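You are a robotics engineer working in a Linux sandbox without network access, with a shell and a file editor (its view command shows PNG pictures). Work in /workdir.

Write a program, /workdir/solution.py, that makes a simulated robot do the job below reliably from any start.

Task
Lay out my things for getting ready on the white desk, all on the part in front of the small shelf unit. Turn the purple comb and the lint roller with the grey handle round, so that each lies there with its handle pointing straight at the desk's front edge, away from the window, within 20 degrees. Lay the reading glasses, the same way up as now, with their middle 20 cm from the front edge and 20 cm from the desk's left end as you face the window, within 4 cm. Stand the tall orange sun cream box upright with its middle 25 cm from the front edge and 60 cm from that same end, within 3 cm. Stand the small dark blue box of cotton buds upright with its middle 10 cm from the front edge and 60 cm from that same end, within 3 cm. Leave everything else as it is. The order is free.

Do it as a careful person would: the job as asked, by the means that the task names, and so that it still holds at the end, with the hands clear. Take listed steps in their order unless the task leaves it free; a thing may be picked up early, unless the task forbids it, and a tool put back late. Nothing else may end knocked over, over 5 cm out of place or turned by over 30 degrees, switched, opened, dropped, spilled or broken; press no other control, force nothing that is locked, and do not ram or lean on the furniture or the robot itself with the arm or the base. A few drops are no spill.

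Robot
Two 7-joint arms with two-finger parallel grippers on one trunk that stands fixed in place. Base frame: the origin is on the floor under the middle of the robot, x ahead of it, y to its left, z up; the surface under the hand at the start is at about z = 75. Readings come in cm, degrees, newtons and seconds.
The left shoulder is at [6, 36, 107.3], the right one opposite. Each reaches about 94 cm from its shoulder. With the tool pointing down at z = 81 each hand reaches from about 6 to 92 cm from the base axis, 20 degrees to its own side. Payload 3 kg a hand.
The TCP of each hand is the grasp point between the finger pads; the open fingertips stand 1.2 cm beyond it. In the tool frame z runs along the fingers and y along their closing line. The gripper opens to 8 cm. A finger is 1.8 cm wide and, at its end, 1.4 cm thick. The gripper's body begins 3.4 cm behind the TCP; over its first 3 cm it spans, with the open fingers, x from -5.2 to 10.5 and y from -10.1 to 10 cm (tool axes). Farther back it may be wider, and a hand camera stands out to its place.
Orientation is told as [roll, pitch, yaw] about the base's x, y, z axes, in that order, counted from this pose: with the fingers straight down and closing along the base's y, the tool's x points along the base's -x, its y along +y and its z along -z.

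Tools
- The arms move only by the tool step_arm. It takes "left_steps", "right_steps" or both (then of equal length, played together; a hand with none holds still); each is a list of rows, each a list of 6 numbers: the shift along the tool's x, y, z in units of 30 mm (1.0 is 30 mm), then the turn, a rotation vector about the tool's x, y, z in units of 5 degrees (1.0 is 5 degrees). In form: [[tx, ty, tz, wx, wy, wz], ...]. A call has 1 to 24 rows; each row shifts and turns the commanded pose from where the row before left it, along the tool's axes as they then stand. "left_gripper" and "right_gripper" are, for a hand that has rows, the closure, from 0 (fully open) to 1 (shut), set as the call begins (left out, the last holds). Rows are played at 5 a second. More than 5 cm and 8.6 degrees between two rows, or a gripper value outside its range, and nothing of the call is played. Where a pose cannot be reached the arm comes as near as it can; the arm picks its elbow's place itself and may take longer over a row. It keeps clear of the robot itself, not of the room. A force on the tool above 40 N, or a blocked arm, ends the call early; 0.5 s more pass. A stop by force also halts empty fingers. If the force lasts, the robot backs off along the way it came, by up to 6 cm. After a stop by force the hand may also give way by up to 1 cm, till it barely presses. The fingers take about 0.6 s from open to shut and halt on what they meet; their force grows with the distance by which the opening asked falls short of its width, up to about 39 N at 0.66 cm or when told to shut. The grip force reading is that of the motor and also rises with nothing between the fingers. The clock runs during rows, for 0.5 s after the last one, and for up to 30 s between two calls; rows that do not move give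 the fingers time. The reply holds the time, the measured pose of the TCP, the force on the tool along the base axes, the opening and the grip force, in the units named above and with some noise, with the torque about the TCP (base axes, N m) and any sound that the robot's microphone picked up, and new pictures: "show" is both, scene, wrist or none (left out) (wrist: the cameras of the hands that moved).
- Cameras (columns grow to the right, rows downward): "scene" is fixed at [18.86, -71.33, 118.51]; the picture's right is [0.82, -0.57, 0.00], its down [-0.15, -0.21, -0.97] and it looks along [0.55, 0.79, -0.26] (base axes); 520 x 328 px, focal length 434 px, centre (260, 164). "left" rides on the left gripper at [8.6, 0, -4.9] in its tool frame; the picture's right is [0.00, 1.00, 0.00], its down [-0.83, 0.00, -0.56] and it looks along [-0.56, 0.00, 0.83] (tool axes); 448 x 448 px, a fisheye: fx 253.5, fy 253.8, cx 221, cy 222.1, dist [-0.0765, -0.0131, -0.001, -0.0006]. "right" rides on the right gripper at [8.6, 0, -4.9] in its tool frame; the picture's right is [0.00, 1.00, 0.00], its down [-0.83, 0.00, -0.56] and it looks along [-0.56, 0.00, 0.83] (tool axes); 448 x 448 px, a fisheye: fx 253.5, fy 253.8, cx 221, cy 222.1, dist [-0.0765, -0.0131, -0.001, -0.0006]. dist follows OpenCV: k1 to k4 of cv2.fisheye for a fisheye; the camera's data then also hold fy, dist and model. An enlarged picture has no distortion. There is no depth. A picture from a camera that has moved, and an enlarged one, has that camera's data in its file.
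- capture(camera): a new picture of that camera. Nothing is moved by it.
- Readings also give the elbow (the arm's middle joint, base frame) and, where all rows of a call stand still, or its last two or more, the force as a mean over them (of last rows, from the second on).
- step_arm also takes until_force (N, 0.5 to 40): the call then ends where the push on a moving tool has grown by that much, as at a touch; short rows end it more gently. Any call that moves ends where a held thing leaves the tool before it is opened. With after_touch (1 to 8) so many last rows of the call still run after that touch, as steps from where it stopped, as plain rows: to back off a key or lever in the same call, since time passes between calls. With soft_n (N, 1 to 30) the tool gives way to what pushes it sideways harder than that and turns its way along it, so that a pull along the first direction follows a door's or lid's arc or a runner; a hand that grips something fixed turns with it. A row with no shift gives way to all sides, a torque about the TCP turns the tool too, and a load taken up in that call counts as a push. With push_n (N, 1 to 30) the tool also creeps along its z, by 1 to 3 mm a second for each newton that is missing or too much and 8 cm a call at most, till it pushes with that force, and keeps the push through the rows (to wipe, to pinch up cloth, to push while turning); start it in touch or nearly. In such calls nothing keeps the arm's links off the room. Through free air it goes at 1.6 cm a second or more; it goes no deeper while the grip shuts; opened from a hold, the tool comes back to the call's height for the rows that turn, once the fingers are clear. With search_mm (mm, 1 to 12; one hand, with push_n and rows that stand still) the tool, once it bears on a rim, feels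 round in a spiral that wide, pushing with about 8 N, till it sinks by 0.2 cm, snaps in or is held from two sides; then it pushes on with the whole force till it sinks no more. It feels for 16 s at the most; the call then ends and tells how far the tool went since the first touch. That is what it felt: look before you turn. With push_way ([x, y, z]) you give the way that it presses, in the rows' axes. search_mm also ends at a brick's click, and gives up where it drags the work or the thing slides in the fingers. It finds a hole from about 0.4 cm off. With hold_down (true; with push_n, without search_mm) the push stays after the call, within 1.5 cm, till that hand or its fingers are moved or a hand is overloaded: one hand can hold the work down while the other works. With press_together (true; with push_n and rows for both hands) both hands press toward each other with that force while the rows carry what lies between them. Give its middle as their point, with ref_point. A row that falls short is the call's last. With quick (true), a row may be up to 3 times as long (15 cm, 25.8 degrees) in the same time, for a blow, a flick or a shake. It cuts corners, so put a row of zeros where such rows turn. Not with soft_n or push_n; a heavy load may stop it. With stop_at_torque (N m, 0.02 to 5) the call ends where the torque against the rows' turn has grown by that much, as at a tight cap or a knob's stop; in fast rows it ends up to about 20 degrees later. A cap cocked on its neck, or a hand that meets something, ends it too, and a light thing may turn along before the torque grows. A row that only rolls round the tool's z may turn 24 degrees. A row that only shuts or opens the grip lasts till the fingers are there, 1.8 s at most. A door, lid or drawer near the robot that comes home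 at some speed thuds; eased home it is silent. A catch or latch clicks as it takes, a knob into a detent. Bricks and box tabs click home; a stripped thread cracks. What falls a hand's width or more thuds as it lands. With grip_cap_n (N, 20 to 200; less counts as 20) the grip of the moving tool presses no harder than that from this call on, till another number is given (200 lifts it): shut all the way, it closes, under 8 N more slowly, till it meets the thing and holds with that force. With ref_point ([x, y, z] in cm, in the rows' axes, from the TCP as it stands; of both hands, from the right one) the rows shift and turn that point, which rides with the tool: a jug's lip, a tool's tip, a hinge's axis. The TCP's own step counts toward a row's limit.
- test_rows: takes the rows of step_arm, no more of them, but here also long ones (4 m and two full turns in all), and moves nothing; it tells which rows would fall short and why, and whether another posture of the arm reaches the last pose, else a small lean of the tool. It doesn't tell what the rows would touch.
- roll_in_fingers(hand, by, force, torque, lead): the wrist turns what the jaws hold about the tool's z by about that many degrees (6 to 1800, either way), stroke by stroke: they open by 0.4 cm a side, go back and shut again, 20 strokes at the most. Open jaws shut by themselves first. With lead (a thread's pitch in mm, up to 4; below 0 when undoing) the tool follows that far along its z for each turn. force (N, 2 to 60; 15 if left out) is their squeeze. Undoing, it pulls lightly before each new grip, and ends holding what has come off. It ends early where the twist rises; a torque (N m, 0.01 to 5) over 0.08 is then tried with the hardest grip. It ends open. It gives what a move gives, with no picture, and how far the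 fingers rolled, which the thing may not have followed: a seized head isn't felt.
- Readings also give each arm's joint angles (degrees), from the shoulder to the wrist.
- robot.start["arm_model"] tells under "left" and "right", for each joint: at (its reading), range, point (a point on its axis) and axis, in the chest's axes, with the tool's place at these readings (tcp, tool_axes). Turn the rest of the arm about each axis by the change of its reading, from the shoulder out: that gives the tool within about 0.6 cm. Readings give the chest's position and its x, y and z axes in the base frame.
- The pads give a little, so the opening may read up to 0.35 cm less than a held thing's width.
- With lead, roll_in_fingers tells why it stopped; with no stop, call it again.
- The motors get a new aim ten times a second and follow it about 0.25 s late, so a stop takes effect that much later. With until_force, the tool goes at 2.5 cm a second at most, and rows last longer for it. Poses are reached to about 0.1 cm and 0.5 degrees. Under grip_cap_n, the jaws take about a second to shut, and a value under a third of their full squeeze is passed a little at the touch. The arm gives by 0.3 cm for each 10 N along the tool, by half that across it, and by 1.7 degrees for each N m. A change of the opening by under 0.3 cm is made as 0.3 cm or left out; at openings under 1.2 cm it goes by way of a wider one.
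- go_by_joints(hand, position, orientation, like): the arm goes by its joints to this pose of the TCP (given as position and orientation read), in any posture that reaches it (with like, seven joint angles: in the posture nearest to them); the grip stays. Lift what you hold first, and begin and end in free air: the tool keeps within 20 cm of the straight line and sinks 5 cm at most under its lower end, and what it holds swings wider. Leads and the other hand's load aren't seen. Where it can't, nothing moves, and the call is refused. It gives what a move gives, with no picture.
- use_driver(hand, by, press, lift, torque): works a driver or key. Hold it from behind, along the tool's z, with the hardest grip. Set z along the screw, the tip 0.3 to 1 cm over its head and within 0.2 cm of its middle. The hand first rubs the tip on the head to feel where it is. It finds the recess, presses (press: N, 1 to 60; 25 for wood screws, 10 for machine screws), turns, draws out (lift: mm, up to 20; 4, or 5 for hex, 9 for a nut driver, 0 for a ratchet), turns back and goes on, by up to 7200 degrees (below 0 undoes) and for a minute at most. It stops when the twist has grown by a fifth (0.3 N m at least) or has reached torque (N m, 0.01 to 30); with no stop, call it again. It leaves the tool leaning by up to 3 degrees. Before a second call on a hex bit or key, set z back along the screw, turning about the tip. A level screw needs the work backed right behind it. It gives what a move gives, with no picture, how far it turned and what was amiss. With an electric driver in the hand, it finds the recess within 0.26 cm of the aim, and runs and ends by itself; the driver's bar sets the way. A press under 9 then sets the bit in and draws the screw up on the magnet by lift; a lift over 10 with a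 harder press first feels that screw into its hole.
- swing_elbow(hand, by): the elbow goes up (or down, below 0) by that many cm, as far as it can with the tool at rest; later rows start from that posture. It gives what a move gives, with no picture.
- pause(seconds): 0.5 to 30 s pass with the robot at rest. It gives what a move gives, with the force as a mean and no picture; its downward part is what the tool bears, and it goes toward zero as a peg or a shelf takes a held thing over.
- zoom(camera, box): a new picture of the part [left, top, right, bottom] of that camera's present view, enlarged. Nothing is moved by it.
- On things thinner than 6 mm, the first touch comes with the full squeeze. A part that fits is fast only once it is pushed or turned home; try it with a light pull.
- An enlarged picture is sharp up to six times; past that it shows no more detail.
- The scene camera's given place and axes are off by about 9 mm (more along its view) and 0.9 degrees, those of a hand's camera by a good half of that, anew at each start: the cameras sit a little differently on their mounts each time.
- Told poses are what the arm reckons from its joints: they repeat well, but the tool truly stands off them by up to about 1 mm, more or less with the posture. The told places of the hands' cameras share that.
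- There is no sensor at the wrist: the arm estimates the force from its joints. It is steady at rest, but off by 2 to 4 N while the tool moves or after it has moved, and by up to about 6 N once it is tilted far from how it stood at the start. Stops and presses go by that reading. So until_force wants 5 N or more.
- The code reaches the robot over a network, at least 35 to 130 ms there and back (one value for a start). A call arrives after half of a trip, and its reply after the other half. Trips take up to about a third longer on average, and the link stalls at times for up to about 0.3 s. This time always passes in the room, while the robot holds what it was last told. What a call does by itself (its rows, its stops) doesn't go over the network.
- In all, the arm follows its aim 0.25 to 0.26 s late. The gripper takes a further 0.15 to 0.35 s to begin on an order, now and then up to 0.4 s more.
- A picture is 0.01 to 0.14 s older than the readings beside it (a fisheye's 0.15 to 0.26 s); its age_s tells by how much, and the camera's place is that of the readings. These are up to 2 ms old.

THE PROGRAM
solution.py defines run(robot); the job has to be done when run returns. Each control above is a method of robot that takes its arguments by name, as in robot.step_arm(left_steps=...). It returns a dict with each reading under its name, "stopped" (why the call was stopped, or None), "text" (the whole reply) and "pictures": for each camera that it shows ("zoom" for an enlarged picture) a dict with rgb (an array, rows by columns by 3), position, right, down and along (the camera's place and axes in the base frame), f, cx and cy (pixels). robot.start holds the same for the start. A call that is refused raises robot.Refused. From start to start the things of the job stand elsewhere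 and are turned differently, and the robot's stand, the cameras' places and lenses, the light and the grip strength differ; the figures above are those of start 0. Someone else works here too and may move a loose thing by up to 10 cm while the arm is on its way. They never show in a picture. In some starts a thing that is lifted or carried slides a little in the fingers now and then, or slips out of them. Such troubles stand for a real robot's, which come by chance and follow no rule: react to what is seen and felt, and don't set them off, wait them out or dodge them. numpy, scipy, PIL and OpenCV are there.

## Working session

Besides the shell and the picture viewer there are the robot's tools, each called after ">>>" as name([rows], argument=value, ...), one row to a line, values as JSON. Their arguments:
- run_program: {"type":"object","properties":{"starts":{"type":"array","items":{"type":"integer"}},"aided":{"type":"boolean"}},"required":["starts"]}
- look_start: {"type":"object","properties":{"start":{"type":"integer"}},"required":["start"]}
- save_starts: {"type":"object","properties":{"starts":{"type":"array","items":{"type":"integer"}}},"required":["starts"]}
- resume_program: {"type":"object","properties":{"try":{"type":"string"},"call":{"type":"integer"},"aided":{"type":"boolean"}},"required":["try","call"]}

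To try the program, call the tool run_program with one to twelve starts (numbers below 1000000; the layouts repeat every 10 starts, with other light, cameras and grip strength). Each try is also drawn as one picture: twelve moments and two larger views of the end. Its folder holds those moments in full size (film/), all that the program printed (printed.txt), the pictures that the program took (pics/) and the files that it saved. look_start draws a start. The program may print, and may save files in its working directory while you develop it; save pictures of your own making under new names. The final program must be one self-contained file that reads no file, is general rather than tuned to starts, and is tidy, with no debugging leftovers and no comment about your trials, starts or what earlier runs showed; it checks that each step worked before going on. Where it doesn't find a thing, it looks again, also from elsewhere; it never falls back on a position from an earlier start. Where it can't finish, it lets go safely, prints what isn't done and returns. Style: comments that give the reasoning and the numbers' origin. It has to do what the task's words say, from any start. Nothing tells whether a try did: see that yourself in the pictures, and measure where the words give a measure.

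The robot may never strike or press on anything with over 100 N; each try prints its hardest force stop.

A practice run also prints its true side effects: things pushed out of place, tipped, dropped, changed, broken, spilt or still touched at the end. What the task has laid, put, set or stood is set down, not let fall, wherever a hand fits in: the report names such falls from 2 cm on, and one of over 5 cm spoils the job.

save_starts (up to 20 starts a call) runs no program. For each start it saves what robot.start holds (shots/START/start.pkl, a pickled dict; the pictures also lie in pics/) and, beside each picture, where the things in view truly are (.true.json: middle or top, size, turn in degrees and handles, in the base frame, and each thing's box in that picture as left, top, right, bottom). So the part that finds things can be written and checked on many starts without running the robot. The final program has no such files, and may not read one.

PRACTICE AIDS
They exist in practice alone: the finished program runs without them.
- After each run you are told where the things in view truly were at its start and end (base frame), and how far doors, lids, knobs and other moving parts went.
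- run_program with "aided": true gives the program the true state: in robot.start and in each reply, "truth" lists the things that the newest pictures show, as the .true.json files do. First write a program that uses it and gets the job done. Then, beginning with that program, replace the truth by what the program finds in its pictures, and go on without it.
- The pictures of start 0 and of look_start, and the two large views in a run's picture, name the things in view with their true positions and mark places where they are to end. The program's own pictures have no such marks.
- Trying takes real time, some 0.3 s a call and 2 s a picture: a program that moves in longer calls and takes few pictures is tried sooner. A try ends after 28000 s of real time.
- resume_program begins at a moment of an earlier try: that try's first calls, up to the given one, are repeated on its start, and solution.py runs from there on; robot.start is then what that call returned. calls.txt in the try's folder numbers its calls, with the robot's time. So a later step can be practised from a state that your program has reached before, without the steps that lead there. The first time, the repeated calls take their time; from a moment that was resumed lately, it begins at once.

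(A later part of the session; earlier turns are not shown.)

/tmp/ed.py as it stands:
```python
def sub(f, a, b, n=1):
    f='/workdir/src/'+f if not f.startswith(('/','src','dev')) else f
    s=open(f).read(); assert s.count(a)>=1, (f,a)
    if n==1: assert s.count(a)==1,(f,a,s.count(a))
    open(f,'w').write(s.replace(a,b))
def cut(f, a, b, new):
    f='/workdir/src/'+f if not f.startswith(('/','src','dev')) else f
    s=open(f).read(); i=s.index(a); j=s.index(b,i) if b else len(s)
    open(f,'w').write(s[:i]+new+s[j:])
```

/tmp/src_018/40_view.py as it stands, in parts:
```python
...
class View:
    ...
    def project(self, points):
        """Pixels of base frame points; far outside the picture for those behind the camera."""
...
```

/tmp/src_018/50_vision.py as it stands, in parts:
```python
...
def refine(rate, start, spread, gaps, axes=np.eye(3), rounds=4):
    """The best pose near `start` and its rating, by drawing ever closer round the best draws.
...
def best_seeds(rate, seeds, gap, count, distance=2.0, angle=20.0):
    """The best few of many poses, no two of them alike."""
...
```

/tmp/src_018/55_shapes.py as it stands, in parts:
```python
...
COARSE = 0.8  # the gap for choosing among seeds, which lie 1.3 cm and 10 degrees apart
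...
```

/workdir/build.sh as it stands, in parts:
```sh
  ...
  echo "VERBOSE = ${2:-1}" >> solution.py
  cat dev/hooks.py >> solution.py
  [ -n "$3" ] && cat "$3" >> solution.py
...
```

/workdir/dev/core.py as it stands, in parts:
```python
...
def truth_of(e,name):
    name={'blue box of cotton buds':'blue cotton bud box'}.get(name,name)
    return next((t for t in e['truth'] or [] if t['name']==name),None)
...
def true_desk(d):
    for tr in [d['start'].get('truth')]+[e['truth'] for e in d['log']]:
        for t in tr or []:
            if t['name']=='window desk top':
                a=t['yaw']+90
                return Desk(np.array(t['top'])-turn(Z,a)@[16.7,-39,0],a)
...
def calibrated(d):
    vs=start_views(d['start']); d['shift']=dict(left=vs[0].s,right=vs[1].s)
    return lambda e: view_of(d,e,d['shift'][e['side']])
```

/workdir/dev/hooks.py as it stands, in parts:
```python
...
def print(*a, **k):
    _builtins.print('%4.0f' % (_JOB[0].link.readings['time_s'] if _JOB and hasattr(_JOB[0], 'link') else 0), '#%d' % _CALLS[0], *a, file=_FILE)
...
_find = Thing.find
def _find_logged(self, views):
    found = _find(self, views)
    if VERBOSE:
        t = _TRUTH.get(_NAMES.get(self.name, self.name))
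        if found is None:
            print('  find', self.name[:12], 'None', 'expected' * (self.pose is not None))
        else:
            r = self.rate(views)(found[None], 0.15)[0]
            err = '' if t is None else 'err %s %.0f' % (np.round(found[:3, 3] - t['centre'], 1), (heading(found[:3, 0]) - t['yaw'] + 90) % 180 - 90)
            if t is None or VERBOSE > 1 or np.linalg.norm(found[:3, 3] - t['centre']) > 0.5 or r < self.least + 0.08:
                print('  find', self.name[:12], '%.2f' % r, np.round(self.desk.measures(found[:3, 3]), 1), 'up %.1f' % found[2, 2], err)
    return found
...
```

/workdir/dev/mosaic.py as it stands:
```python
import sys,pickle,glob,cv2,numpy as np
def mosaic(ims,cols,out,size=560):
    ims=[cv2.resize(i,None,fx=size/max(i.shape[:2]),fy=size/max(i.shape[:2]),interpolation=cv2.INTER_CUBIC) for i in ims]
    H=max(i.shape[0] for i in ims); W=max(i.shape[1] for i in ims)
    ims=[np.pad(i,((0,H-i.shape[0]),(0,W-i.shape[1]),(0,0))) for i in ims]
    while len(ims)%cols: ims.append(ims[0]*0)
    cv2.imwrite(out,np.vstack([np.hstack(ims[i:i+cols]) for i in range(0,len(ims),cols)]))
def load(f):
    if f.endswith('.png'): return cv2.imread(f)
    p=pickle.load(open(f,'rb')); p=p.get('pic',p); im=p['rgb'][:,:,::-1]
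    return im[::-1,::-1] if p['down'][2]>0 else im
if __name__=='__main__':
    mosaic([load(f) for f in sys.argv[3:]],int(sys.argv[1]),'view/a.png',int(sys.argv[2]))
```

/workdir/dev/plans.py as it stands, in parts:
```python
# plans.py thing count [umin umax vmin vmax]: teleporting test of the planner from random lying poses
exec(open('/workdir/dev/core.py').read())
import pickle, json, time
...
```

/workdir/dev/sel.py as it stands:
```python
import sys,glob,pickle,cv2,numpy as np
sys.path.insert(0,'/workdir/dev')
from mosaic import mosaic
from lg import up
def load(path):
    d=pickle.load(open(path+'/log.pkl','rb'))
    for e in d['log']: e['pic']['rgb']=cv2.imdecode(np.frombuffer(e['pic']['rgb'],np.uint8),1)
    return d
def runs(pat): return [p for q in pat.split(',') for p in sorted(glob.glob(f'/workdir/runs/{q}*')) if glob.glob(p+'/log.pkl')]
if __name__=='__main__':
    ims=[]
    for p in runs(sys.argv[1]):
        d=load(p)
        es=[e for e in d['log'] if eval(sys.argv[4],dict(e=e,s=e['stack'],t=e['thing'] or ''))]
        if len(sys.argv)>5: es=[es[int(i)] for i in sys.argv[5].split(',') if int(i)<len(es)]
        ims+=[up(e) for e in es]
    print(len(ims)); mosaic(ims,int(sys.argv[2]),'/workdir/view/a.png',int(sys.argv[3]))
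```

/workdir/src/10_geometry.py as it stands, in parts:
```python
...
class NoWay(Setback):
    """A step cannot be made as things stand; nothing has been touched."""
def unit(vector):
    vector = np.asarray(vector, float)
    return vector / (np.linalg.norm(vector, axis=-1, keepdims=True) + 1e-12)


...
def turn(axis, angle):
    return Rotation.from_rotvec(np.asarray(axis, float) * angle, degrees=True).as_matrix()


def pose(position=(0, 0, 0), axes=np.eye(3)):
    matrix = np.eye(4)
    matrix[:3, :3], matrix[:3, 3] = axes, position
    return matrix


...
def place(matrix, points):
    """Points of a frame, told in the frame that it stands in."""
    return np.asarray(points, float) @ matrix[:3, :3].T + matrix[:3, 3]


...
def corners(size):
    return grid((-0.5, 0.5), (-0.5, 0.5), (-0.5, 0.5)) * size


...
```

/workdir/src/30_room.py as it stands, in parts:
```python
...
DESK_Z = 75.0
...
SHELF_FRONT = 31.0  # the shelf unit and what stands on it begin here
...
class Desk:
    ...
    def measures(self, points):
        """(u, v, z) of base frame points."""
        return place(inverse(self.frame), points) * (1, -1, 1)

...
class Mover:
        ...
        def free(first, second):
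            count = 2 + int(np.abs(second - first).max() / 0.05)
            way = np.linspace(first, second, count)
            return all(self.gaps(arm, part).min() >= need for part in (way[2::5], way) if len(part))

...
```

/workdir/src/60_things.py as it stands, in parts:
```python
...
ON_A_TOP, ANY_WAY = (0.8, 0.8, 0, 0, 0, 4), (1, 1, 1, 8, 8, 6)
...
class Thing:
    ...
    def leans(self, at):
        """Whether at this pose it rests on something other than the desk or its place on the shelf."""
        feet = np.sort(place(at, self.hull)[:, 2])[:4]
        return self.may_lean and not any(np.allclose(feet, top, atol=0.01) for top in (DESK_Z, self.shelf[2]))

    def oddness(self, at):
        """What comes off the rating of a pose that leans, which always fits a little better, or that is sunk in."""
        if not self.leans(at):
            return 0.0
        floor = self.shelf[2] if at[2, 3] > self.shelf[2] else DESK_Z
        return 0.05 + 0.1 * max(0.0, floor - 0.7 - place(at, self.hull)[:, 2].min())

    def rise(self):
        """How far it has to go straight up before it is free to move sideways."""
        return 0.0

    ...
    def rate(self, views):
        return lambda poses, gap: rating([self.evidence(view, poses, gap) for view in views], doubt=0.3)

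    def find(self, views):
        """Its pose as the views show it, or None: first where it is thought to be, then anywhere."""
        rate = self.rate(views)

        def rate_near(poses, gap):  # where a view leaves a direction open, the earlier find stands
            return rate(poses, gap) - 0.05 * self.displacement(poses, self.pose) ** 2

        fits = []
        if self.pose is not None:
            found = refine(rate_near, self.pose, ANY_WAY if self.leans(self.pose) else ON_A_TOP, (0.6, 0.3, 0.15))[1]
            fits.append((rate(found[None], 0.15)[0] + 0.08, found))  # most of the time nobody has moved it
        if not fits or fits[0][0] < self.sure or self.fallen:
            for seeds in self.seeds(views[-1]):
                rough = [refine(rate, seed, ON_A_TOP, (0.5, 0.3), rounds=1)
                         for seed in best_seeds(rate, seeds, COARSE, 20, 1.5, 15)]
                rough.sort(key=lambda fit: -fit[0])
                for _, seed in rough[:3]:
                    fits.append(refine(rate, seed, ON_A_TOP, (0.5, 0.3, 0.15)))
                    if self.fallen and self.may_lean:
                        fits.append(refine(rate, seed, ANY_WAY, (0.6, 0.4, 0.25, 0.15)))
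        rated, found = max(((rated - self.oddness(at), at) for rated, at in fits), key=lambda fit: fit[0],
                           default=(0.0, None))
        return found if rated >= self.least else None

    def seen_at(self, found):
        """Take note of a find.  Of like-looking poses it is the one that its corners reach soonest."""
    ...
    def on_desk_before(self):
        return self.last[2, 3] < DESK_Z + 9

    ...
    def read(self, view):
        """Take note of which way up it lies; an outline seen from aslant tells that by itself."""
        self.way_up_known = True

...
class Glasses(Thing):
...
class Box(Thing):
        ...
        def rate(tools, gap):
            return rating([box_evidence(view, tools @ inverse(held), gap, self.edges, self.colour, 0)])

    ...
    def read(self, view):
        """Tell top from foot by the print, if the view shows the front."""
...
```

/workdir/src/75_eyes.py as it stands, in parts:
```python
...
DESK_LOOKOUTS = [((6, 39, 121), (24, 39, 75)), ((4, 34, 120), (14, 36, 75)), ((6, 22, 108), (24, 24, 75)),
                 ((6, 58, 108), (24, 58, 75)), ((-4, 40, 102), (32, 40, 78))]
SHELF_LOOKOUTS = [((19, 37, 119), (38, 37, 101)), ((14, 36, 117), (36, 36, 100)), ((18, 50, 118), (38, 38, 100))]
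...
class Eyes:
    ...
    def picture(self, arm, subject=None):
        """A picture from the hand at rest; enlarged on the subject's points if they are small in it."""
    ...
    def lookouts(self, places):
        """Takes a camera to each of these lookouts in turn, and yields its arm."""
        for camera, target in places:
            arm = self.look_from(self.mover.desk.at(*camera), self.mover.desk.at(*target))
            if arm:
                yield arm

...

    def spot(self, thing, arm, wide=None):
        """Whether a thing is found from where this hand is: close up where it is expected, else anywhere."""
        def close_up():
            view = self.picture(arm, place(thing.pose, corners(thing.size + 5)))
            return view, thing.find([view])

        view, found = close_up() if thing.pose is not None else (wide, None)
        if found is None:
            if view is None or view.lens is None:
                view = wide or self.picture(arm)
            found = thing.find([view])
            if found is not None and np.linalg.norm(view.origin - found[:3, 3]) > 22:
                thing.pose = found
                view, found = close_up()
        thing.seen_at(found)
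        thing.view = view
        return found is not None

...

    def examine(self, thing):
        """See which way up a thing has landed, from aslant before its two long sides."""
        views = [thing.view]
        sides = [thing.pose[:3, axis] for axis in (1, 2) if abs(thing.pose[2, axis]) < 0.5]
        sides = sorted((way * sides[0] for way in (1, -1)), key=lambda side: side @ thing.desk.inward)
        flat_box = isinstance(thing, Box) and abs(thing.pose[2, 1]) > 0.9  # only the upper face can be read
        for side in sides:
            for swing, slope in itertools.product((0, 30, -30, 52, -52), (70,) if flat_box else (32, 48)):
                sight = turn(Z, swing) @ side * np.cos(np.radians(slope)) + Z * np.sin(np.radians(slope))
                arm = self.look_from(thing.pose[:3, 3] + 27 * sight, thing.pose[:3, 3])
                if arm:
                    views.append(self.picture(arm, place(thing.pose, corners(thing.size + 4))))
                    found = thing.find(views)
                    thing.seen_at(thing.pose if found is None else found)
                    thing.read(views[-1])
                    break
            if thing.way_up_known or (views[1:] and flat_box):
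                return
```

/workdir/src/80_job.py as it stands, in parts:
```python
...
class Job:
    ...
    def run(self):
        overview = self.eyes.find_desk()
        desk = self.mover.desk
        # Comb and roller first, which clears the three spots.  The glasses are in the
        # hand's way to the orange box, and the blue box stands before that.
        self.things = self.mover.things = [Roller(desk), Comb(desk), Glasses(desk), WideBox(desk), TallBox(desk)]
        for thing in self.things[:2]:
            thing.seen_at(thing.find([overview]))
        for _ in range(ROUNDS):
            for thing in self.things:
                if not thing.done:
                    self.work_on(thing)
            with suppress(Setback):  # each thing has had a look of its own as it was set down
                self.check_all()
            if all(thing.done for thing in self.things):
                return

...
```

```bash
cd /workdir; cut -c1-210 runs/020_start70/dev.txt; echo; for s in 68 72; do echo == $s; cut -c1-170 runs/020_start$s/dev.txt | grep -v "hair clip\|pin case\|nail"; done
```

```text
   8 #4   find purple comb 0.84 [12.2 31.5 75.2] up 1.0 err [ 0.5 -0.4 -0. ] -0
   8 #4   plan lint roller right cost 2.7 goal [17.3 71.5 77.6] up 1.0  tilt 0 w 2.3 0.2s
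  32 #17    [truth] lint roller [10.8 50.  77.6] yaw 117.0 tilt 0 moved 0.2
  34 #18    [held] lint roller [1.64 0.05 0.58] tilt 0 opening 2.36
  39 #20    [stop] go_by_joints stopped (right hand): the held thing left the tool
  39 #20    [held] lint roller [1.4  0.23 3.43] tilt 0 opening 0.0
  39 #20 lint roller: the right arm was stopped: stopped (right hand): the held thing left the tool; the commanded pose is now the measured one
  41 #22    [stop] step_arm stopped in row 1 (right hand): the held thing left the tool
  57 #31   find purple comb 1.00 [12.2 31.5 75.2] up 1.0 err [ 0.5 -0.4  0. ] -0
  58 #33   find lint roller 0.53 [13.3 63.8 77.6] up 1.0 err [ 0.1  0.2 -0. ] 0
  60 #35   plan lint roller right cost 2.2 goal [17.3 71.5 77.6] up 1.0  tilt 0 w 2.3 0.2s
  86 #49    [held] lint roller [-1.86 -0.    0.52] tilt 0 opening 2.36
 100 #59   plan purple comb left cost 1.1 goal [16.  31.  75.2] up 1.0  tilt 0 w 1.2 0.1s
 126 #74    [held] purple comb [ 2.42 -0.52  1.09] tilt 0 opening 1.22
 131 #76    [held] purple comb [ 1.68 -1.81  4.15] tilt 0 opening 2.7
 132 #78 purple comb: TEST DROP phase 2 9/15 from [14. 32. 79.]
 149 #90   find purple comb 0.89 [14.4 29.8 75.2] up 1.0 err [ 0.4 -0.4  0. ] -1
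 151 #92   find purple comb 1.00 [14.4 29.8 75.2] up 1.0 err [ 0.4 -0.4  0. ] -1
 151 #92   plan purple comb left cost 1.2 goal [16.  31.  75.2] up 1.0  tilt 0 w 1.2 0.2s
 171 #105    [held] purple comb [-2.26  0.46  1.12] tilt 0 opening 1.22
 174 #106    [held] purple comb [-2.22  0.44  1.38] tilt 5 opening 1.22
 179 #110    [held] purple comb [-2.26  0.43  1.17] tilt 0 opening 1.22
 190 #120   plan reading glas left cost 7.4 goal [20.  20.  76.4] up 1.0  tilt 20 w 2.0 0.3s
 205 #129    [held] reading glasses [ 0.26 -0.03  0.36] tilt 0 opening 2.05
 207 #130    [stop] step_arm stopped in row 5 (left hand): the held thing left the tool
 207 #130    [truth] reading glasses [20.3 17.  75.9] yaw 97.0 tilt 143 moved 35.3
 207 #130 reading glasses: the left hand fell short by 0.1 cm (stopped in row 5 (left hand): the held thing left the tool; the commanded pose is now the measured one)
 224 #144   find reading glas 0.40 [20.9 17.3 75.9] up -0.8 err [ 0.6 -0.4 -0. ] -1
 228 #146   find reading glas 0.75 [20.9 17.3 75.9] up -0.8 err [ 0.6 -0.3 -0. ] -1
 228 #146 cpu 20 s FAILED 0 deg (18,72), 0 deg (16,32), 2.7 cm tilt 143, 31.6 cm, 23.3 cm

== 68
   7 #4   find lint roller 0.75 [15.2 45.  77.5] up 1.0 err [ 0.3  0.4 -0.1] 0
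   7 #4   find purple comb 0.83 [ 8.5 28.7 75.2] up 1.0 err [0.1 0.5 0. ] -1
   7 #4   plan lint roller right cost 2.3 goal [17.3 71.5 77.6] up 1.0  tilt 0 w 2.3 0.2s
  29 #16    [held] lint roller [ 1.74 -0.02  0.49] tilt 0 opening 2.33
  46 #27   plan purple comb right cost 1.1 goal [16.  31.  75.2] up 1.0  tilt 0 w 1.2 0.1s
  66 #40    [held] purple comb [ 2.36 -0.46  1.11] tilt 1 opening 1.21
  67 #41 purple comb: TEST HOLD phase 2 7/8 at [11. 30. 79.]
  93 #60   plan reading glas left cost 6.6 goal [20.  20.  76.4] up 1.0  tilt 12 w 2.0 0.3s
 107 #68    [held] reading glasses [0.12 0.04 0.4 ] tilt 0 opening 2.05
 111 #71    [held] reading glasses [ 0.36 -1.28  6.96] tilt 0 opening 3.54
 114 #73 reading glasses: TEST DROP phase 2 15/19 from [20. 21. 83.]
 134 #88   plan reading glas left cost 1.1 goal [20.  20.  76.4] up 1.0  tilt 0 w 2.0 0.1s
 150 #96    [truth] reading glasses [20.8 22.7 76.5] yaw -44.0 tilt 0 moved 0.2
 152 #97    [held] reading glasses [-0.    0.07  0.39] tilt 0 opening 2.0
 156 #100    [stop] step_arm stopped in row 4 (left hand): touch
 157 #101    [held] reading glasses [-0.05  0.06  2.62] tilt 0 opening 5.02
 166 #111   plan blue box of  left cost 1.7 goal [10.  60.  78.9] up 1.0  tilt 86 w 7.2 0.1s
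 186 #127    [held] blue cotton bud box [-2.86  0.05  1.66] tilt 0 opening 7.17
 188 #129    [held] blue cotton bud box [-5.55  0.5   5.66] tilt 0 opening 8.01
 190 #131 blue box of cotton buds: TEST DROP phase 1 10/24 from [ 28.  43. 104.]
 210 #147   find blue box of  0.92 [31.6 42.7 99. ] up 1.0 err [-1.4  0.6  1.3] -3
 216 #149   find blue box of  0.93 [32.  42.8 98.4] up 1.0 err [-1.   0.4  0.7] -1
 222 #152   find blue box of  0.95 [32.5 43.  97.8] up 1.0 err [-0.5  0.3  0.1] -0
 222 #152   plan blue box of  right cost 4.3 goal [10.  60.  78.9] up 1.0  tilt 85 w 7.2 0.2s
 253 #165    [truth] blue cotton bud box [33.  43.  97.7] yaw -91.0 tilt 0 moved 0.2
 258 #169    [held] blue cotton bud box [-3.03  0.01  1.59] tilt 1 opening 7.17
 284 #190   plan orange sun c right cost 1.9 goal [25.  60.  82.1] up 1.0  tilt 50 w 4.2 0.1s
 306 #204    [held] orange sun cream box [-4.14  0.05  3.88] tilt 1 opening 4.11
 337 #232 All five things are laid out.
 337 #232 cpu 45 s OK 0 deg (18,71), 0 deg (16,31), 0.5 cm, 0.6 cm, 0.6 cm
== 72
   7 #4   plan lint roller right cost 0.7 goal [17.3 71.5 77.5] up 1.0  tilt 0 w 2.3 0.2s
  26 #14    [truth] lint roller [15.9 41.9 77.6] yaw -161.0 tilt 0 moved 0.2
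  28 #15    [held] lint roller [1.6  0.03 0.51] tilt 0 opening 2.35
  45 #26   plan purple comb left cost 1.4 goal [16.  31.  75.2] up 1.0  tilt 0 w 1.2 0.1s
  75 #43    [held] purple comb [ 2.28 -0.44  1.17] tilt 0 opening 1.21
 102 #62   plan reading glas left cost 8.6 goal [20.  20.  76.4] up 1.0  tilt 26 w 2.0 0.3s
 118 #71    [held] reading glasses [0.04 0.03 0.49] tilt 0 opening 2.07
 121 #73    [truth] reading glasses [23.5 27.1 76.4] yaw -57.0 tilt 0 moved 30.5
 123 #75 reading glasses: TEST DROP phase 1 9/19 from [ 22.  26. 100.]
 137 #85   find lint roller 0.71 [16.9 71.3 77.6] up 1.0 err [-0.5  0.1 -0. ] 1
 141 #90   find reading glas None 
 146 #93   find reading glas None 
 151 #96   find reading glas None 
 156 #99   find reading glas None 
 161 #102   find reading glas None 
 174 #108   find reading glas None 
 189 #116   plan reading glas left cost 8.2 goal [20.  20.  76.4] up 1.0  tilt 26 w 2.0 0.1s
 215 #128    [held] reading glasses [-0.62 -0.07  0.24] tilt 0 opening 2.05
 234 #144   plan blue box of  left cost 1.9 goal [10.  60.  78.9] up 1.0  tilt 86 w 7.2 0.1s
 255 #161    [held] blue cotton bud box [-2.81  0.01  1.48] tilt 0 opening 7.17
 257 #162    [truth] blue cotton bud box [36.9 42.7 94.3] yaw -88.0 tilt 0 moved 5.2
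 259 #164 blue box of cotton buds: TEST DROP phase 0 7/24 from [ 33.  42. 104.]
 274 #174   find lint roller 0.74 [16.8 71.3 77.6] up 1.0 err [-0.6  0.1 -0. ] 1
 284 #182   plan blue box of  right cost 3.3 goal [10.  60.  78.9] up 1.0  tilt 86 w 7.2 0.2s
 352 #222   plan orange sun c right cost 2.5 goal [25.  60.  82.1] up 1.0  tilt 55 w 4.2 0.2s
 378 #236    [held] orange sun cream box [-4.62  0.01  3.44] tilt 1 opening 4.14
 411 #265 All five things are laid out.
 411 #265 cpu 54 s OK 0 deg (17,72), 0 deg (16,31), 0.2 cm, 0.4 cm, 0.6 cm
```

```bash
cd /workdir; for s in 65 71; do echo == $s; cut -c1-170 runs/020_start$s/dev.txt | grep -v "hair clip\|pin case\|nail"; done; cat runs/020_start65/printed.txt | head; grep -l "left the tool" runs/01[3-8]*/dev.txt
```

```text
== 65
   7 #4   plan lint roller right cost 1.9 goal [17.3 71.5 77.6] up 1.0  tilt 0 w 2.3 0.1s
  28 #15    [held] lint roller [1.68 0.03 0.49] tilt 0 opening 2.37
  34 #18    [held] lint roller [0.34 0.13 3.52] tilt 0 opening 3.85
  37 #20    [held] lint roller [ 1.27 -1.39  3.42] tilt 3 opening 0.0
  37 #20 lint roller: TEST DROP phase 2 13/21 from [17. 65. 81.]
  38 #21    [held] lint roller [ 1.4  -1.46  3.43] tilt 0 opening 0.0
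  41 #22    [held] lint roller [ 1.37 -1.47  8.46] tilt 0 opening 0.0
  54 #33   find lint roller 0.68 [18.1 65.3 77.6] up 1.0 err [-0.3  0.8 -0. ] -0
  57 #35   find lint roller 0.79 [18.1 65.3 77.6] up 1.0 err [-0.3  0.9 -0. ] 0
  57 #35   plan lint roller right cost 1.8 goal [17.3 71.5 77.6] up 1.0  tilt 0 w 2.3 0.2s
  64 #40   find lint roller 0.52 [18.7 65.9 77.6] up 1.0 err [ 0.3  0.2 -0. ] 1
  76 #46    [truth] lint roller [18.6 66.3 77.6] yaw -123.0 tilt 0 moved 0.2
  78 #47    [held] lint roller [-1.98 -0.03  0.52] tilt 1 opening 2.33
  92 #57   plan purple comb right cost 0.6 goal [16.  31.  75.2] up 1.0  tilt 0 w 1.2 0.2s
 110 #69    [truth] purple comb [14.2 32.1 75.2] yaw 24.0 tilt 1 moved 0.2
 112 #70    [held] purple comb [ 2.36 -0.45  1.12] tilt 1 opening 1.22
 138 #87   plan reading glas left cost 10.0 goal [20.  20.  76.4] up 1.0  tilt 26 w 2.0 0.3s
 156 #96    [held] reading glasses [-0.04 -0.02  0.4 ] tilt 1 opening 2.07
 177 #113   plan blue box of  left cost 2.8 goal [10.  60.  78.9] up 1.0  tilt 86 w 7.2 0.1s
 198 #130    [held] blue cotton bud box [-2.86  0.07  1.6 ] tilt 1 opening 7.18
 201 #132    [truth] blue cotton bud box [27.5 43.  78.9] yaw -90.0 tilt 0 moved 22.5
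 204 #134 blue box of cotton buds: TEST DROP phase 1 11/24 from [ 26.  43. 104.]
 224 #146   find lint roller 0.73 [16.9 70.8 77.5] up 1.0 err [-0.7  0.8 -0.1] 0
 237 #158   plan blue box of  right cost 2.5 goal [10.  60.  78.9] up 1.0  tilt 25 w 7.2 0.2s
 261 #169    [held] blue cotton bud box [0.35 0.01 1.49] tilt 0 opening 7.18
 288 #190   plan orange sun c right cost 2.0 goal [25.  60.  82.1] up 1.0  tilt 50 w 4.2 0.1s
 307 #203    [truth] orange sun cream box [39.5 42.5 97.5] yaw -91.0 tilt 1 moved 0.2
 311 #204    [held] orange sun cream box [-4.41 -0.15  3.93] tilt 0 opening 4.11
 316 #207    [truth] orange sun cream box [24.8 54.3 82.1] yaw -90.0 tilt 0 moved 12.1
 318 #209 orange sun cream box: TEST DROP phase 2 25/28 from [25. 60. 91.]
 333 #219   find lint roller 0.78 [16.9 70.8 77.5] up 1.0 err [-0.7  0.7 -0.1] 0
 337 #225   find blue box of  0.93 [ 9.9 59.4 78.9] up 1.0 err [-0.3  0.5 -0. ] 0
 343 #229   find orange sun c 0.98 [24.4 53.9 82.1] up 1.0 err [-0.4  0.4 -0. ] 3
 343 #229   plan orange sun c right cost 3.4 goal [25.  60.  82.1] up 1.0  tilt 25 w 4.2 0.1s
 366 #241    [held] orange sun cream box [1.63 0.02 4.39] tilt 1 opening 4.11
 384 #258   find lint roller 0.76 [17.  70.8 77.5] up 1.0 err [-0.7  0.8 -0.1] 0
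 388 #264   find blue box of  0.93 [ 9.8 59.4 78.9] up 1.0 err [-0.3  0.5 -0. ] 1
 389 #266   find orange sun c 0.99 [24.7 59.6 82.1] up 1.0 err [-0.4  0.4 -0. ] 2
 393 #268 All five things are laid out.
 393 #268 cpu 42 s OK 0 deg (18,71), 0 deg (16,30), 0.3 cm, 0.5 cm, 0.5 cm
== 71
   7 #4   plan lint roller left cost 0.7 goal [17.3 71.5 77.6] up 1.0  tilt 0 w 2.3 0.1s
  27 #15    [held] lint roller [ 1.64 -0.    0.55] tilt 0 opening 2.33
  43 #26   plan purple comb left cost 2.8 goal [16.  31.  75.2] up 1.0  tilt 0 w 1.2 0.1s
  67 #40    [held] purple comb [ 2.39 -0.45  1.16] tilt 0 opening 1.22
  68 #41 purple comb: TEST HOLD phase 2 7/8 at [13. 33. 79.]
  86 #53   plan purple comb left cost 2.6 goal [16.  31.  75.2] up 1.0  tilt 0 w 1.2 0.2s
 110 #67    [held] purple comb [-2.38  0.47  1.36] tilt 5 opening 1.22
 118 #72    [held] purple comb [-2.45  0.44  1.18] tilt 0 opening 1.22
 129 #82   plan reading glas left cost 5.4 goal [20.  20.  76.4] up 1.0  tilt 0 w 2.0 1.0s
 135 #86   find reading glas 0.56 [ 33.7  28.9 103.9] up 1.0 err [ 0.5 -0.2  0. ] -1
 145 #90    [held] reading glasses [0.5  0.04 0.49] tilt 0 opening 1.99
 146 #91 reading glasses: TEST HOLD phase 1 9/19 at [ 25.  29. 107.]
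 165 #104   plan reading glas left cost 4.3 goal [20.  20.  76.4] up 1.0  tilt 0 w 2.0 0.4s
 182 #113    [truth] reading glasses [12.5 45.8 76.5] yaw 46.0 tilt 0 moved 0.2
 184 #114    [held] reading glasses [-0.21 -0.06  0.4 ] tilt 0 opening 2.02
 205 #131   plan blue box of  left cost 1.7 goal [10.  60.  78.9] up 1.0  tilt 86 w 7.2 0.1s
 226 #148    [held] blue cotton bud box [-2.79  0.03  1.36] tilt 1 opening 7.2
 228 #149 blue box of cotton buds: TEST HOLD phase 1 12/24 at [ 30.  42. 104.]
 234 #153    [stop] go_by_joints stopped (left hand): the held thing left the tool
 234 #153    [truth] blue cotton bud box [ 9.8 53.3 76.3] yaw -69.0 tilt 90 moved 33.4
 262 #175   plan blue box of  left cost 5.8 goal [10.  60.  78.9] up 1.0  tilt 38 w 7.2 1.2s
 288 #186    [held] blue cotton bud box [-1.81 -0.01  1.92] tilt 90 opening 7.15
 290 #187    [held] blue cotton bud box [-1.76 -0.02  1.81] tilt 80 opening 7.15
 292 #188    [held] blue cotton bud box [-1.81 -0.04  1.8 ] tilt 36 opening 7.15
 294 #189    [held] blue cotton bud box [-1.74 -0.04  1.82] tilt 1 opening 7.15
 317 #209   plan orange sun c left cost 1.9 goal [25.  60.  82.1] up 1.0  tilt 50 w 4.2 0.1s
 336 #221    [held] orange sun cream box [-4.29 -0.02  3.85] tilt 0 opening 4.11
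 340 #223    [truth] orange sun cream box [25.2 43.8 82.2] yaw -45.0 tilt 3 moved 24.2
 341 #224    [truth] orange sun cream box [25.3 43.4 82.1] yaw -45.0 tilt 0 moved 0.4
 343 #225 orange sun cream box: TEST DROP phase 1 20/29 from [ 25.  49. 104.]
 376 #248   plan orange sun c left cost 3.3 goal [25.  60.  82.1] up 1.0  tilt 0 w 4.2 0.1s
 402 #259    [held] orange sun cream box [-0.05  0.06  4.48] tilt 0 opening 4.11
 429 #284 All five things are laid out.
 429 #284 cpu 48 s OK 0 deg (17,72), 0 deg (16,31), 0.5 cm, 0.4 cm, 0.2 cm
OK 0 deg (18,71), 0 deg (16,30), 0.3 cm, 0.5 cm, 0.5 cm {'lint roller': 'TEST DROP phase 2 13/21 from [17. 65. 81', 'blue box of cotton buds': 'TEST DROP phase 1 11/24 from [ 26.  43. ', 'orange sun cream box': 'TEST DROP phase 2 25/28 from [25. 60. 91'} done [1, 1, 1, 1, 1]
runs/014_start12/dev.txt
runs/014_start27/dev.txt
runs/015_start40/dev.txt
runs/016_start44/dev.txt
runs/016_start46/dev.txt
runs/016_start50/dev.txt
runs/016_start51/dev.txt
runs/018_start57/dev.txt
runs/018_start61/dev.txt
```

```bash
cd /workdir; python3 - <<'EOF'
exec(open('/tmp/ed.py').read())
f='75_eyes.py'
cut(f,'        sides = [thing.pose[:3, axis]','        flat_box =','''        level = min(thing.pose[:3, 1], thing.pose[:3, 2], key=lambda axis: abs(axis[2]))
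        if abs(thing.pose[2, 1]) < 0.5:  # the front is where the print is
            level = thing.pose[:3, 1]
        sides = sorted((way * unit(level * (1, 1, 0)) for way in (1, -1)), key=lambda side: side @ thing.desk.inward)
''')
cut(f,'        level = min(thing','        sides = sorted','''        level = thing.pose[:3, 1 if abs(thing.pose[2, 1]) < 0.7 else 2]  # its front and back, unless those face up
''')
EOF
python3 dev/sel.py 020_start72 4 380 "t.startswith('read') and 'locate' in s" 2,3,4,5,6,7,8,9
```

```text
8
```

View /workdir/view/a.png

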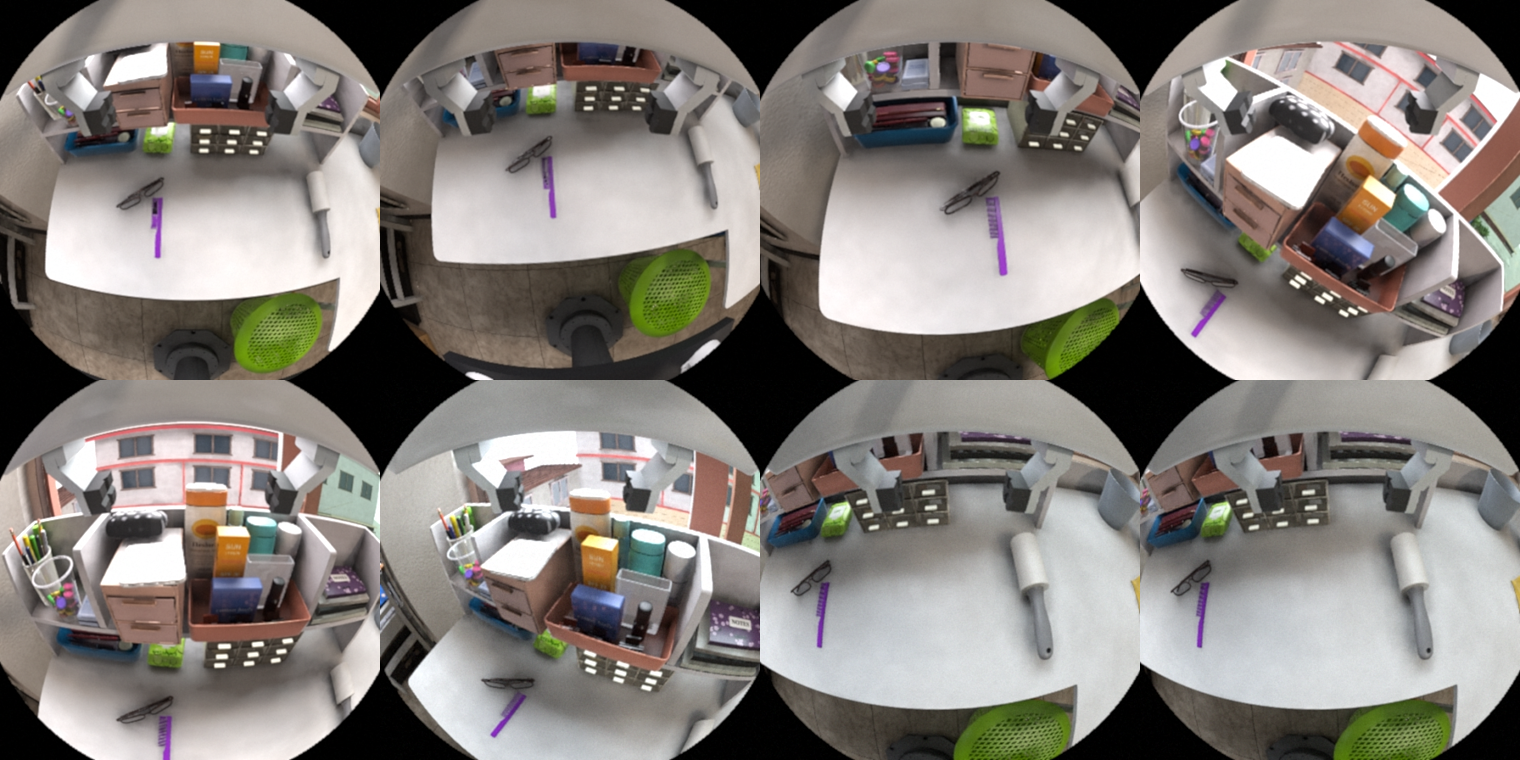

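```bash
cd /workdir; cat > /tmp/t2.py <<'EOF'
exec(open('/workdir/dev/core.py').read())
for p in runs('020_start72,020_start70,020_start68'):
    d=load(p); desk=true_desk(d); V=calibrated(d)
    for e in d['log']:
        if not ((e['thing'] or '').startswith('read') and 'locate' in e['stack']): continue
        t=truth_of(e,'reading glasses')
        if t is None or t['centre'][2]>90: continue
        th=Glasses(desk); th.fallen=True; v=V(e); rate=th.rate([v])
        at=max((refine(rate,pose(t['centre'],turn(Z,t['yaw']+k)@ax),ON_A_TOP,(0.5,0.3,0.15)) for k in (0,180) for ax in th.restings),key=lambda f:f[0])
        th.least=0; f=th.find([v])
        seeds=list(th.seeds(v))
        print(p[-2:],v.lens is None,'dist %.0f'%np.linalg.norm(v.origin-t['centre']),'truth rating %.2f'%at[0],'coarse %.2f'%rate(at[1][None],COARSE)[0],'found %.2f'%rate(f[None],0.15)[0],desk.measures(f[:3,3]),desk.measures(np.array(t['centre'])),[len(s) for s in seeds], 'coarse best', ['%.2f'%rate(b[None],COARSE)[0] for b in best_seeds(rate,seeds[0],COARSE,20,1.5,15)[::9]])
EOF
python3 /tmp/t2.py
```

```text
72 False dist 50 truth rating 0.38 coarse 0.72 found 0.38 [23.   27.68 76.45] [23.4 27.4 76.4] [10836, 10476, 10368, 10368, 2664, 3096, 3600, 3384] coarse best ['0.61', '0.49', '0.46']
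72 False dist 48 truth rating 0.31 coarse 0.68 found 0.31 [22.93 27.6  76.45] [23.4 27.4 76.4] [11052, 10800, 10908, 10908] coarse best ['0.64', '0.51', '0.48']
72 False dist 37 truth rating 0.37 coarse 0.62 found 0.37 [23.04 27.48 76.45] [23.4 27.4 76.4] [10548, 10548, 10404, 10260] coarse best ['0.73', '0.53', '0.48']
72 False dist 44 truth rating 0.29 coarse 0.61 found 0.30 [23.23 27.61 76.45] [23.4 27.4 76.4] [6084, 5976, 5940, 6048, 5580, 5760, 5796, 5796] coarse best ['0.64', '0.46', '0.41']
72 False dist 43 truth rating 0.39 coarse 0.61 found 0.39 [23.15 27.51 76.45] [23.4 27.4 76.4] [5940, 6048, 6156, 6120, 6120, 6228, 6120, 6120] coarse best ['0.64', '0.46', '0.43']
72 False dist 49 truth rating 0.37 coarse 0.70 found 0.37 [23.5  27.55 76.45] [23.4 27.4 76.4] [5652, 5796, 5364, 5292, 5796, 5976, 6084, 6048] coarse best ['0.59', '0.48', '0.44']
72 False dist 48 truth rating 0.53 coarse 0.83 found 0.52 [23.39 27.69 76.45] [23.4 27.4 76.4] [11052, 10512, 9576, 9648] coarse best ['0.82', '0.51', '0.49']
72 False dist 48 truth rating 0.53 coarse 0.83 found 0.53 [23.38 27.68 76.45] [23.4 27.4 76.4] [11088, 10476, 9648, 9684] coarse best ['0.82', '0.51', '0.49']
70 False dist 52 truth rating 0.40 coarse 0.64 found 0.40 [21.37 17.77 75.88] [20.8 17.4 75.9] [11844, 11808, 12024, 11952, 2988, 3060, 3276, 3276] coarse best ['0.60', '0.50', '0.47']
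70 True dist 52 truth rating 0.75 coarse 0.78 found 0.75 [21.38 17.73 75.88] [20.8 17.4 75.9] [4320, 4284, 4248, 4248] coarse best ['0.74', '0.52', '0.50']
68 False dist 50 truth rating 0.57 coarse 0.81 found 0.57 [20.96 21.94 76.45] [20.9 22.3 76.4] [12672, 12528, 12168, 12132, 3168, 3780, 3636, 3564] coarse best ['0.79', '0.51', '0.47']
68 True dist 50 truth rating 0.59 coarse 0.84 found 0.60 [21.01 21.85 76.45] [20.9 22.3 76.4] [5580, 5400, 5148, 5148] coarse best ['0.83', '0.57', '0.53']
```

```bash
cd /workdir; cat > /tmp/t3.py <<'EOF'
exec(open('/workdir/dev/core.py').read())
res={}
for p in runs('020,018,016'):
    d=load(p); desk=true_desk(d); V=calibrated(d)
    es=[e for e in d['log'] if 'find_desk' in e['stack']][-1:]
    for e in es:
        v=V(e)
        for cls in (Glasses,WideBox,TallBox):
            th=cls(desk); th.fallen=True; th.least=0
            us,vs,z=th.shelf
            v2=copy.copy(v); v2.free=v.free.copy()
            t=truth_of(e,th.name)
            if t is not None:
                px=v.project(np.array(t['centre'])+corners(np.array([9,9,9.]))*(1,1,1.3 if cls is TallBox else 0.6 if cls is Glasses else 1)); cv2.fillConvexPoly(v2.free,cv2.convexHull(px.round().astype(np.int32)),0)
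            f=th.find([v2])
            r=0 if f is None else th.rate([v2])(f[None],0.15)[0]-th.oddness(f)
            res.setdefault(th.name,[]).append((round(r,2),None if f is None else desk.measures(f[:3,3]).round().tolist()))
for k,v in res.items(): print(k,sorted(v,key=lambda x:-x[0])[:8],np.median([x[0] for x in v]))
EOF
python3 /tmp/t3.py
```

```text
reading glasses [(np.float64(0.37), [27.0, 37.0, 104.0]), (np.float64(0.33), [27.0, 37.0, 104.0]), (np.float64(0.33), [28.0, 37.0, 104.0]), (np.float64(0.32), [28.0, 37.0, 104.0]), (np.float64(0.31), [29.0, 37.0, 104.0]), (np.float64(0.3), [27.0, 38.0, 104.0]), (np.float64(0.29), [30.0, 37.0, 104.0]), (np.float64(0.29), [11.0, -6.0, 76.0])] 0.28
blue box of cotton buds [(np.float64(0.75), [37.0, 22.0, 80.0]), (np.float64(0.72), [34.0, 22.0, 81.0]), (np.float64(0.7), [35.0, 9.0, 80.0]), (np.float64(0.7), [33.0, 22.0, 82.0]), (np.float64(0.7), [35.0, 9.0, 82.0]), (np.float64(0.7), [35.0, 13.0, 79.0]), (np.float64(0.69), [32.0, 16.0, 82.0]), (np.float64(0.69), [36.0, 9.0, 80.0])] 0.685
orange sun cream box [(np.float64(0.78), [-1.0, 48.0, 83.0]), (np.float64(0.76), [-0.0, 62.0, 88.0]), (np.float64(0.76), [-0.0, 62.0, 88.0]), (np.float64(0.76), [-1.0, 49.0, 82.0]), (np.float64(0.75), [-0.0, 63.0, 88.0]), (np.float64(0.75), [28.0, 51.0, 100.0]), (np.float64(0.75), [0.0, 47.0, 86.0]), (np.float64(0.75), [-0.0, 47.0, 86.0])] 0.74
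```

```bash
cd /workdir; python3 - <<'EOF'
exec(open('/tmp/ed.py').read())
f='60_things.py'
cut(f,'    def oddness','    def rise','''    def oddness(self, at):
        """What comes off the rating of a leaning pose, which always fits a little better; more if it cannot be."""
        if not self.leans(at):
            return 0.0
        u, _, z = self.desk.measures(place(at, self.hull)).T
        sunk = (self.shelf[2] if at[2, 3] > self.shelf[2] else DESK_Z) - z.min()
        afloat = z.min() - DESK_Z if u.max() < SHELF_FRONT - 1 else 0.0
        return 0.05 + 0.1 * max(0.0, sunk - 0.7, afloat - 1.2)

''')
sub(f,'''    def find(self, views):
''','''    def find(self, views, leniency=0.0):
''')
sub(f,'return found if rated >= self.least else None','return found if rated >= self.least - leniency else None')
f='75_eyes.py'
cut(f,'    def spot(','    def examine','''    def sight(self, thing, arm, wide=None, leniency=0.0):
        """A view from where this hand is and the thing's pose in it: close up where it is expected, else anywhere."""
        def close_up():
            view = self.picture(arm, place(thing.pose, corners(thing.size + 5)))
            return view, thing.find([view])

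        view, found = close_up() if thing.pose is not None else (wide, None)
        if found is None:
            if view is None or view.lens is None:
                view = wide or self.picture(arm)
            found = thing.find([view], leniency)
            if found is not None and np.linalg.norm(view.origin - found[:3, 3]) > 22:
                thing.pose = found
                view, found = close_up()
        return view, found

    def spot(self, thing, arm, wide=None):
        """Look for a thing from where this hand is and take note of it; gives whether it was found."""
        thing.view, found = self.sight(thing, arm, wide)
        thing.seen_at(found)
        return found is not None

    def locate(self, thing):
        """Look for a thing from one lookout after the other until there is no doubt; else the best find stands."""
        places, finds = DESK_LOOKOUTS, []
        if thing.shelf:
            before = 3 if thing.fallen or (thing.last is not None and thing.on_desk_before()) else 0
            places = places[:before] + SHELF_LOOKOUTS + places[before:]
        for arm in self.lookouts(places):
            view, found = self.sight(thing, arm, leniency=0.12)  # thin edges fade in a whole picture from afar
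            thing.pose = None
            if found is not None:
                finds.append((thing.rate([view])(found[None], 0.15)[0] - thing.oddness(found), view, found))
                if finds[-1][0] > thing.sure:
                    break
        if not finds:
            raise NoWay("it is nowhere to be seen")
        _, thing.view, found = max(finds, key=lambda find: find[0])
        thing.seen_at(found)

''')
sub('dev/hooks.py','''def _find_logged(self, views):
    found = _find(self, views)''','''def _find_logged(self, views, *a):
    found = _find(self, views, *a)''')
EOF
./build.sh dev 1 dev/drop.py; python3 /tmp/t3.py
```

```text
2203 solution.py
reading glasses [(np.float64(0.37), [27.0, 37.0, 104.0]), (np.float64(0.33), [27.0, 37.0, 104.0]), (np.float64(0.33), [28.0, 37.0, 104.0]), (np.float64(0.32), [28.0, 37.0, 104.0]), (np.float64(0.31), [29.0, 37.0, 104.0]), (np.float64(0.3), [27.0, 38.0, 104.0]), (np.float64(0.29), [30.0, 37.0, 104.0]), (np.float64(0.29), [11.0, -6.0, 76.0])] 0.28
blue box of cotton buds [(np.float64(0.75), [37.0, 22.0, 80.0]), (np.float64(0.72), [34.0, 22.0, 81.0]), (np.float64(0.7), [35.0, 9.0, 80.0]), (np.float64(0.7), [33.0, 22.0, 82.0]), (np.float64(0.7), [35.0, 9.0, 82.0]), (np.float64(0.7), [35.0, 13.0, 79.0]), (np.float64(0.69), [32.0, 16.0, 82.0]), (np.float64(0.69), [36.0, 9.0, 80.0])] 0.685
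orange sun cream box [(np.float64(0.78), [-1.0, 48.0, 83.0]), (np.float64(0.76), [-1.0, 49.0, 82.0]), (np.float64(0.75), [28.0, 51.0, 100.0]), (np.float64(0.74), [29.0, 38.0, 101.0]), (np.float64(0.74), [-1.0, 48.0, 84.0]), (np.float64(0.73), [-2.0, 47.0, 82.0]), (np.float64(0.72), [-1.0, 66.0, 82.0]), (np.float64(0.72), [-1.0, 43.0, 83.0])] 0.71
```

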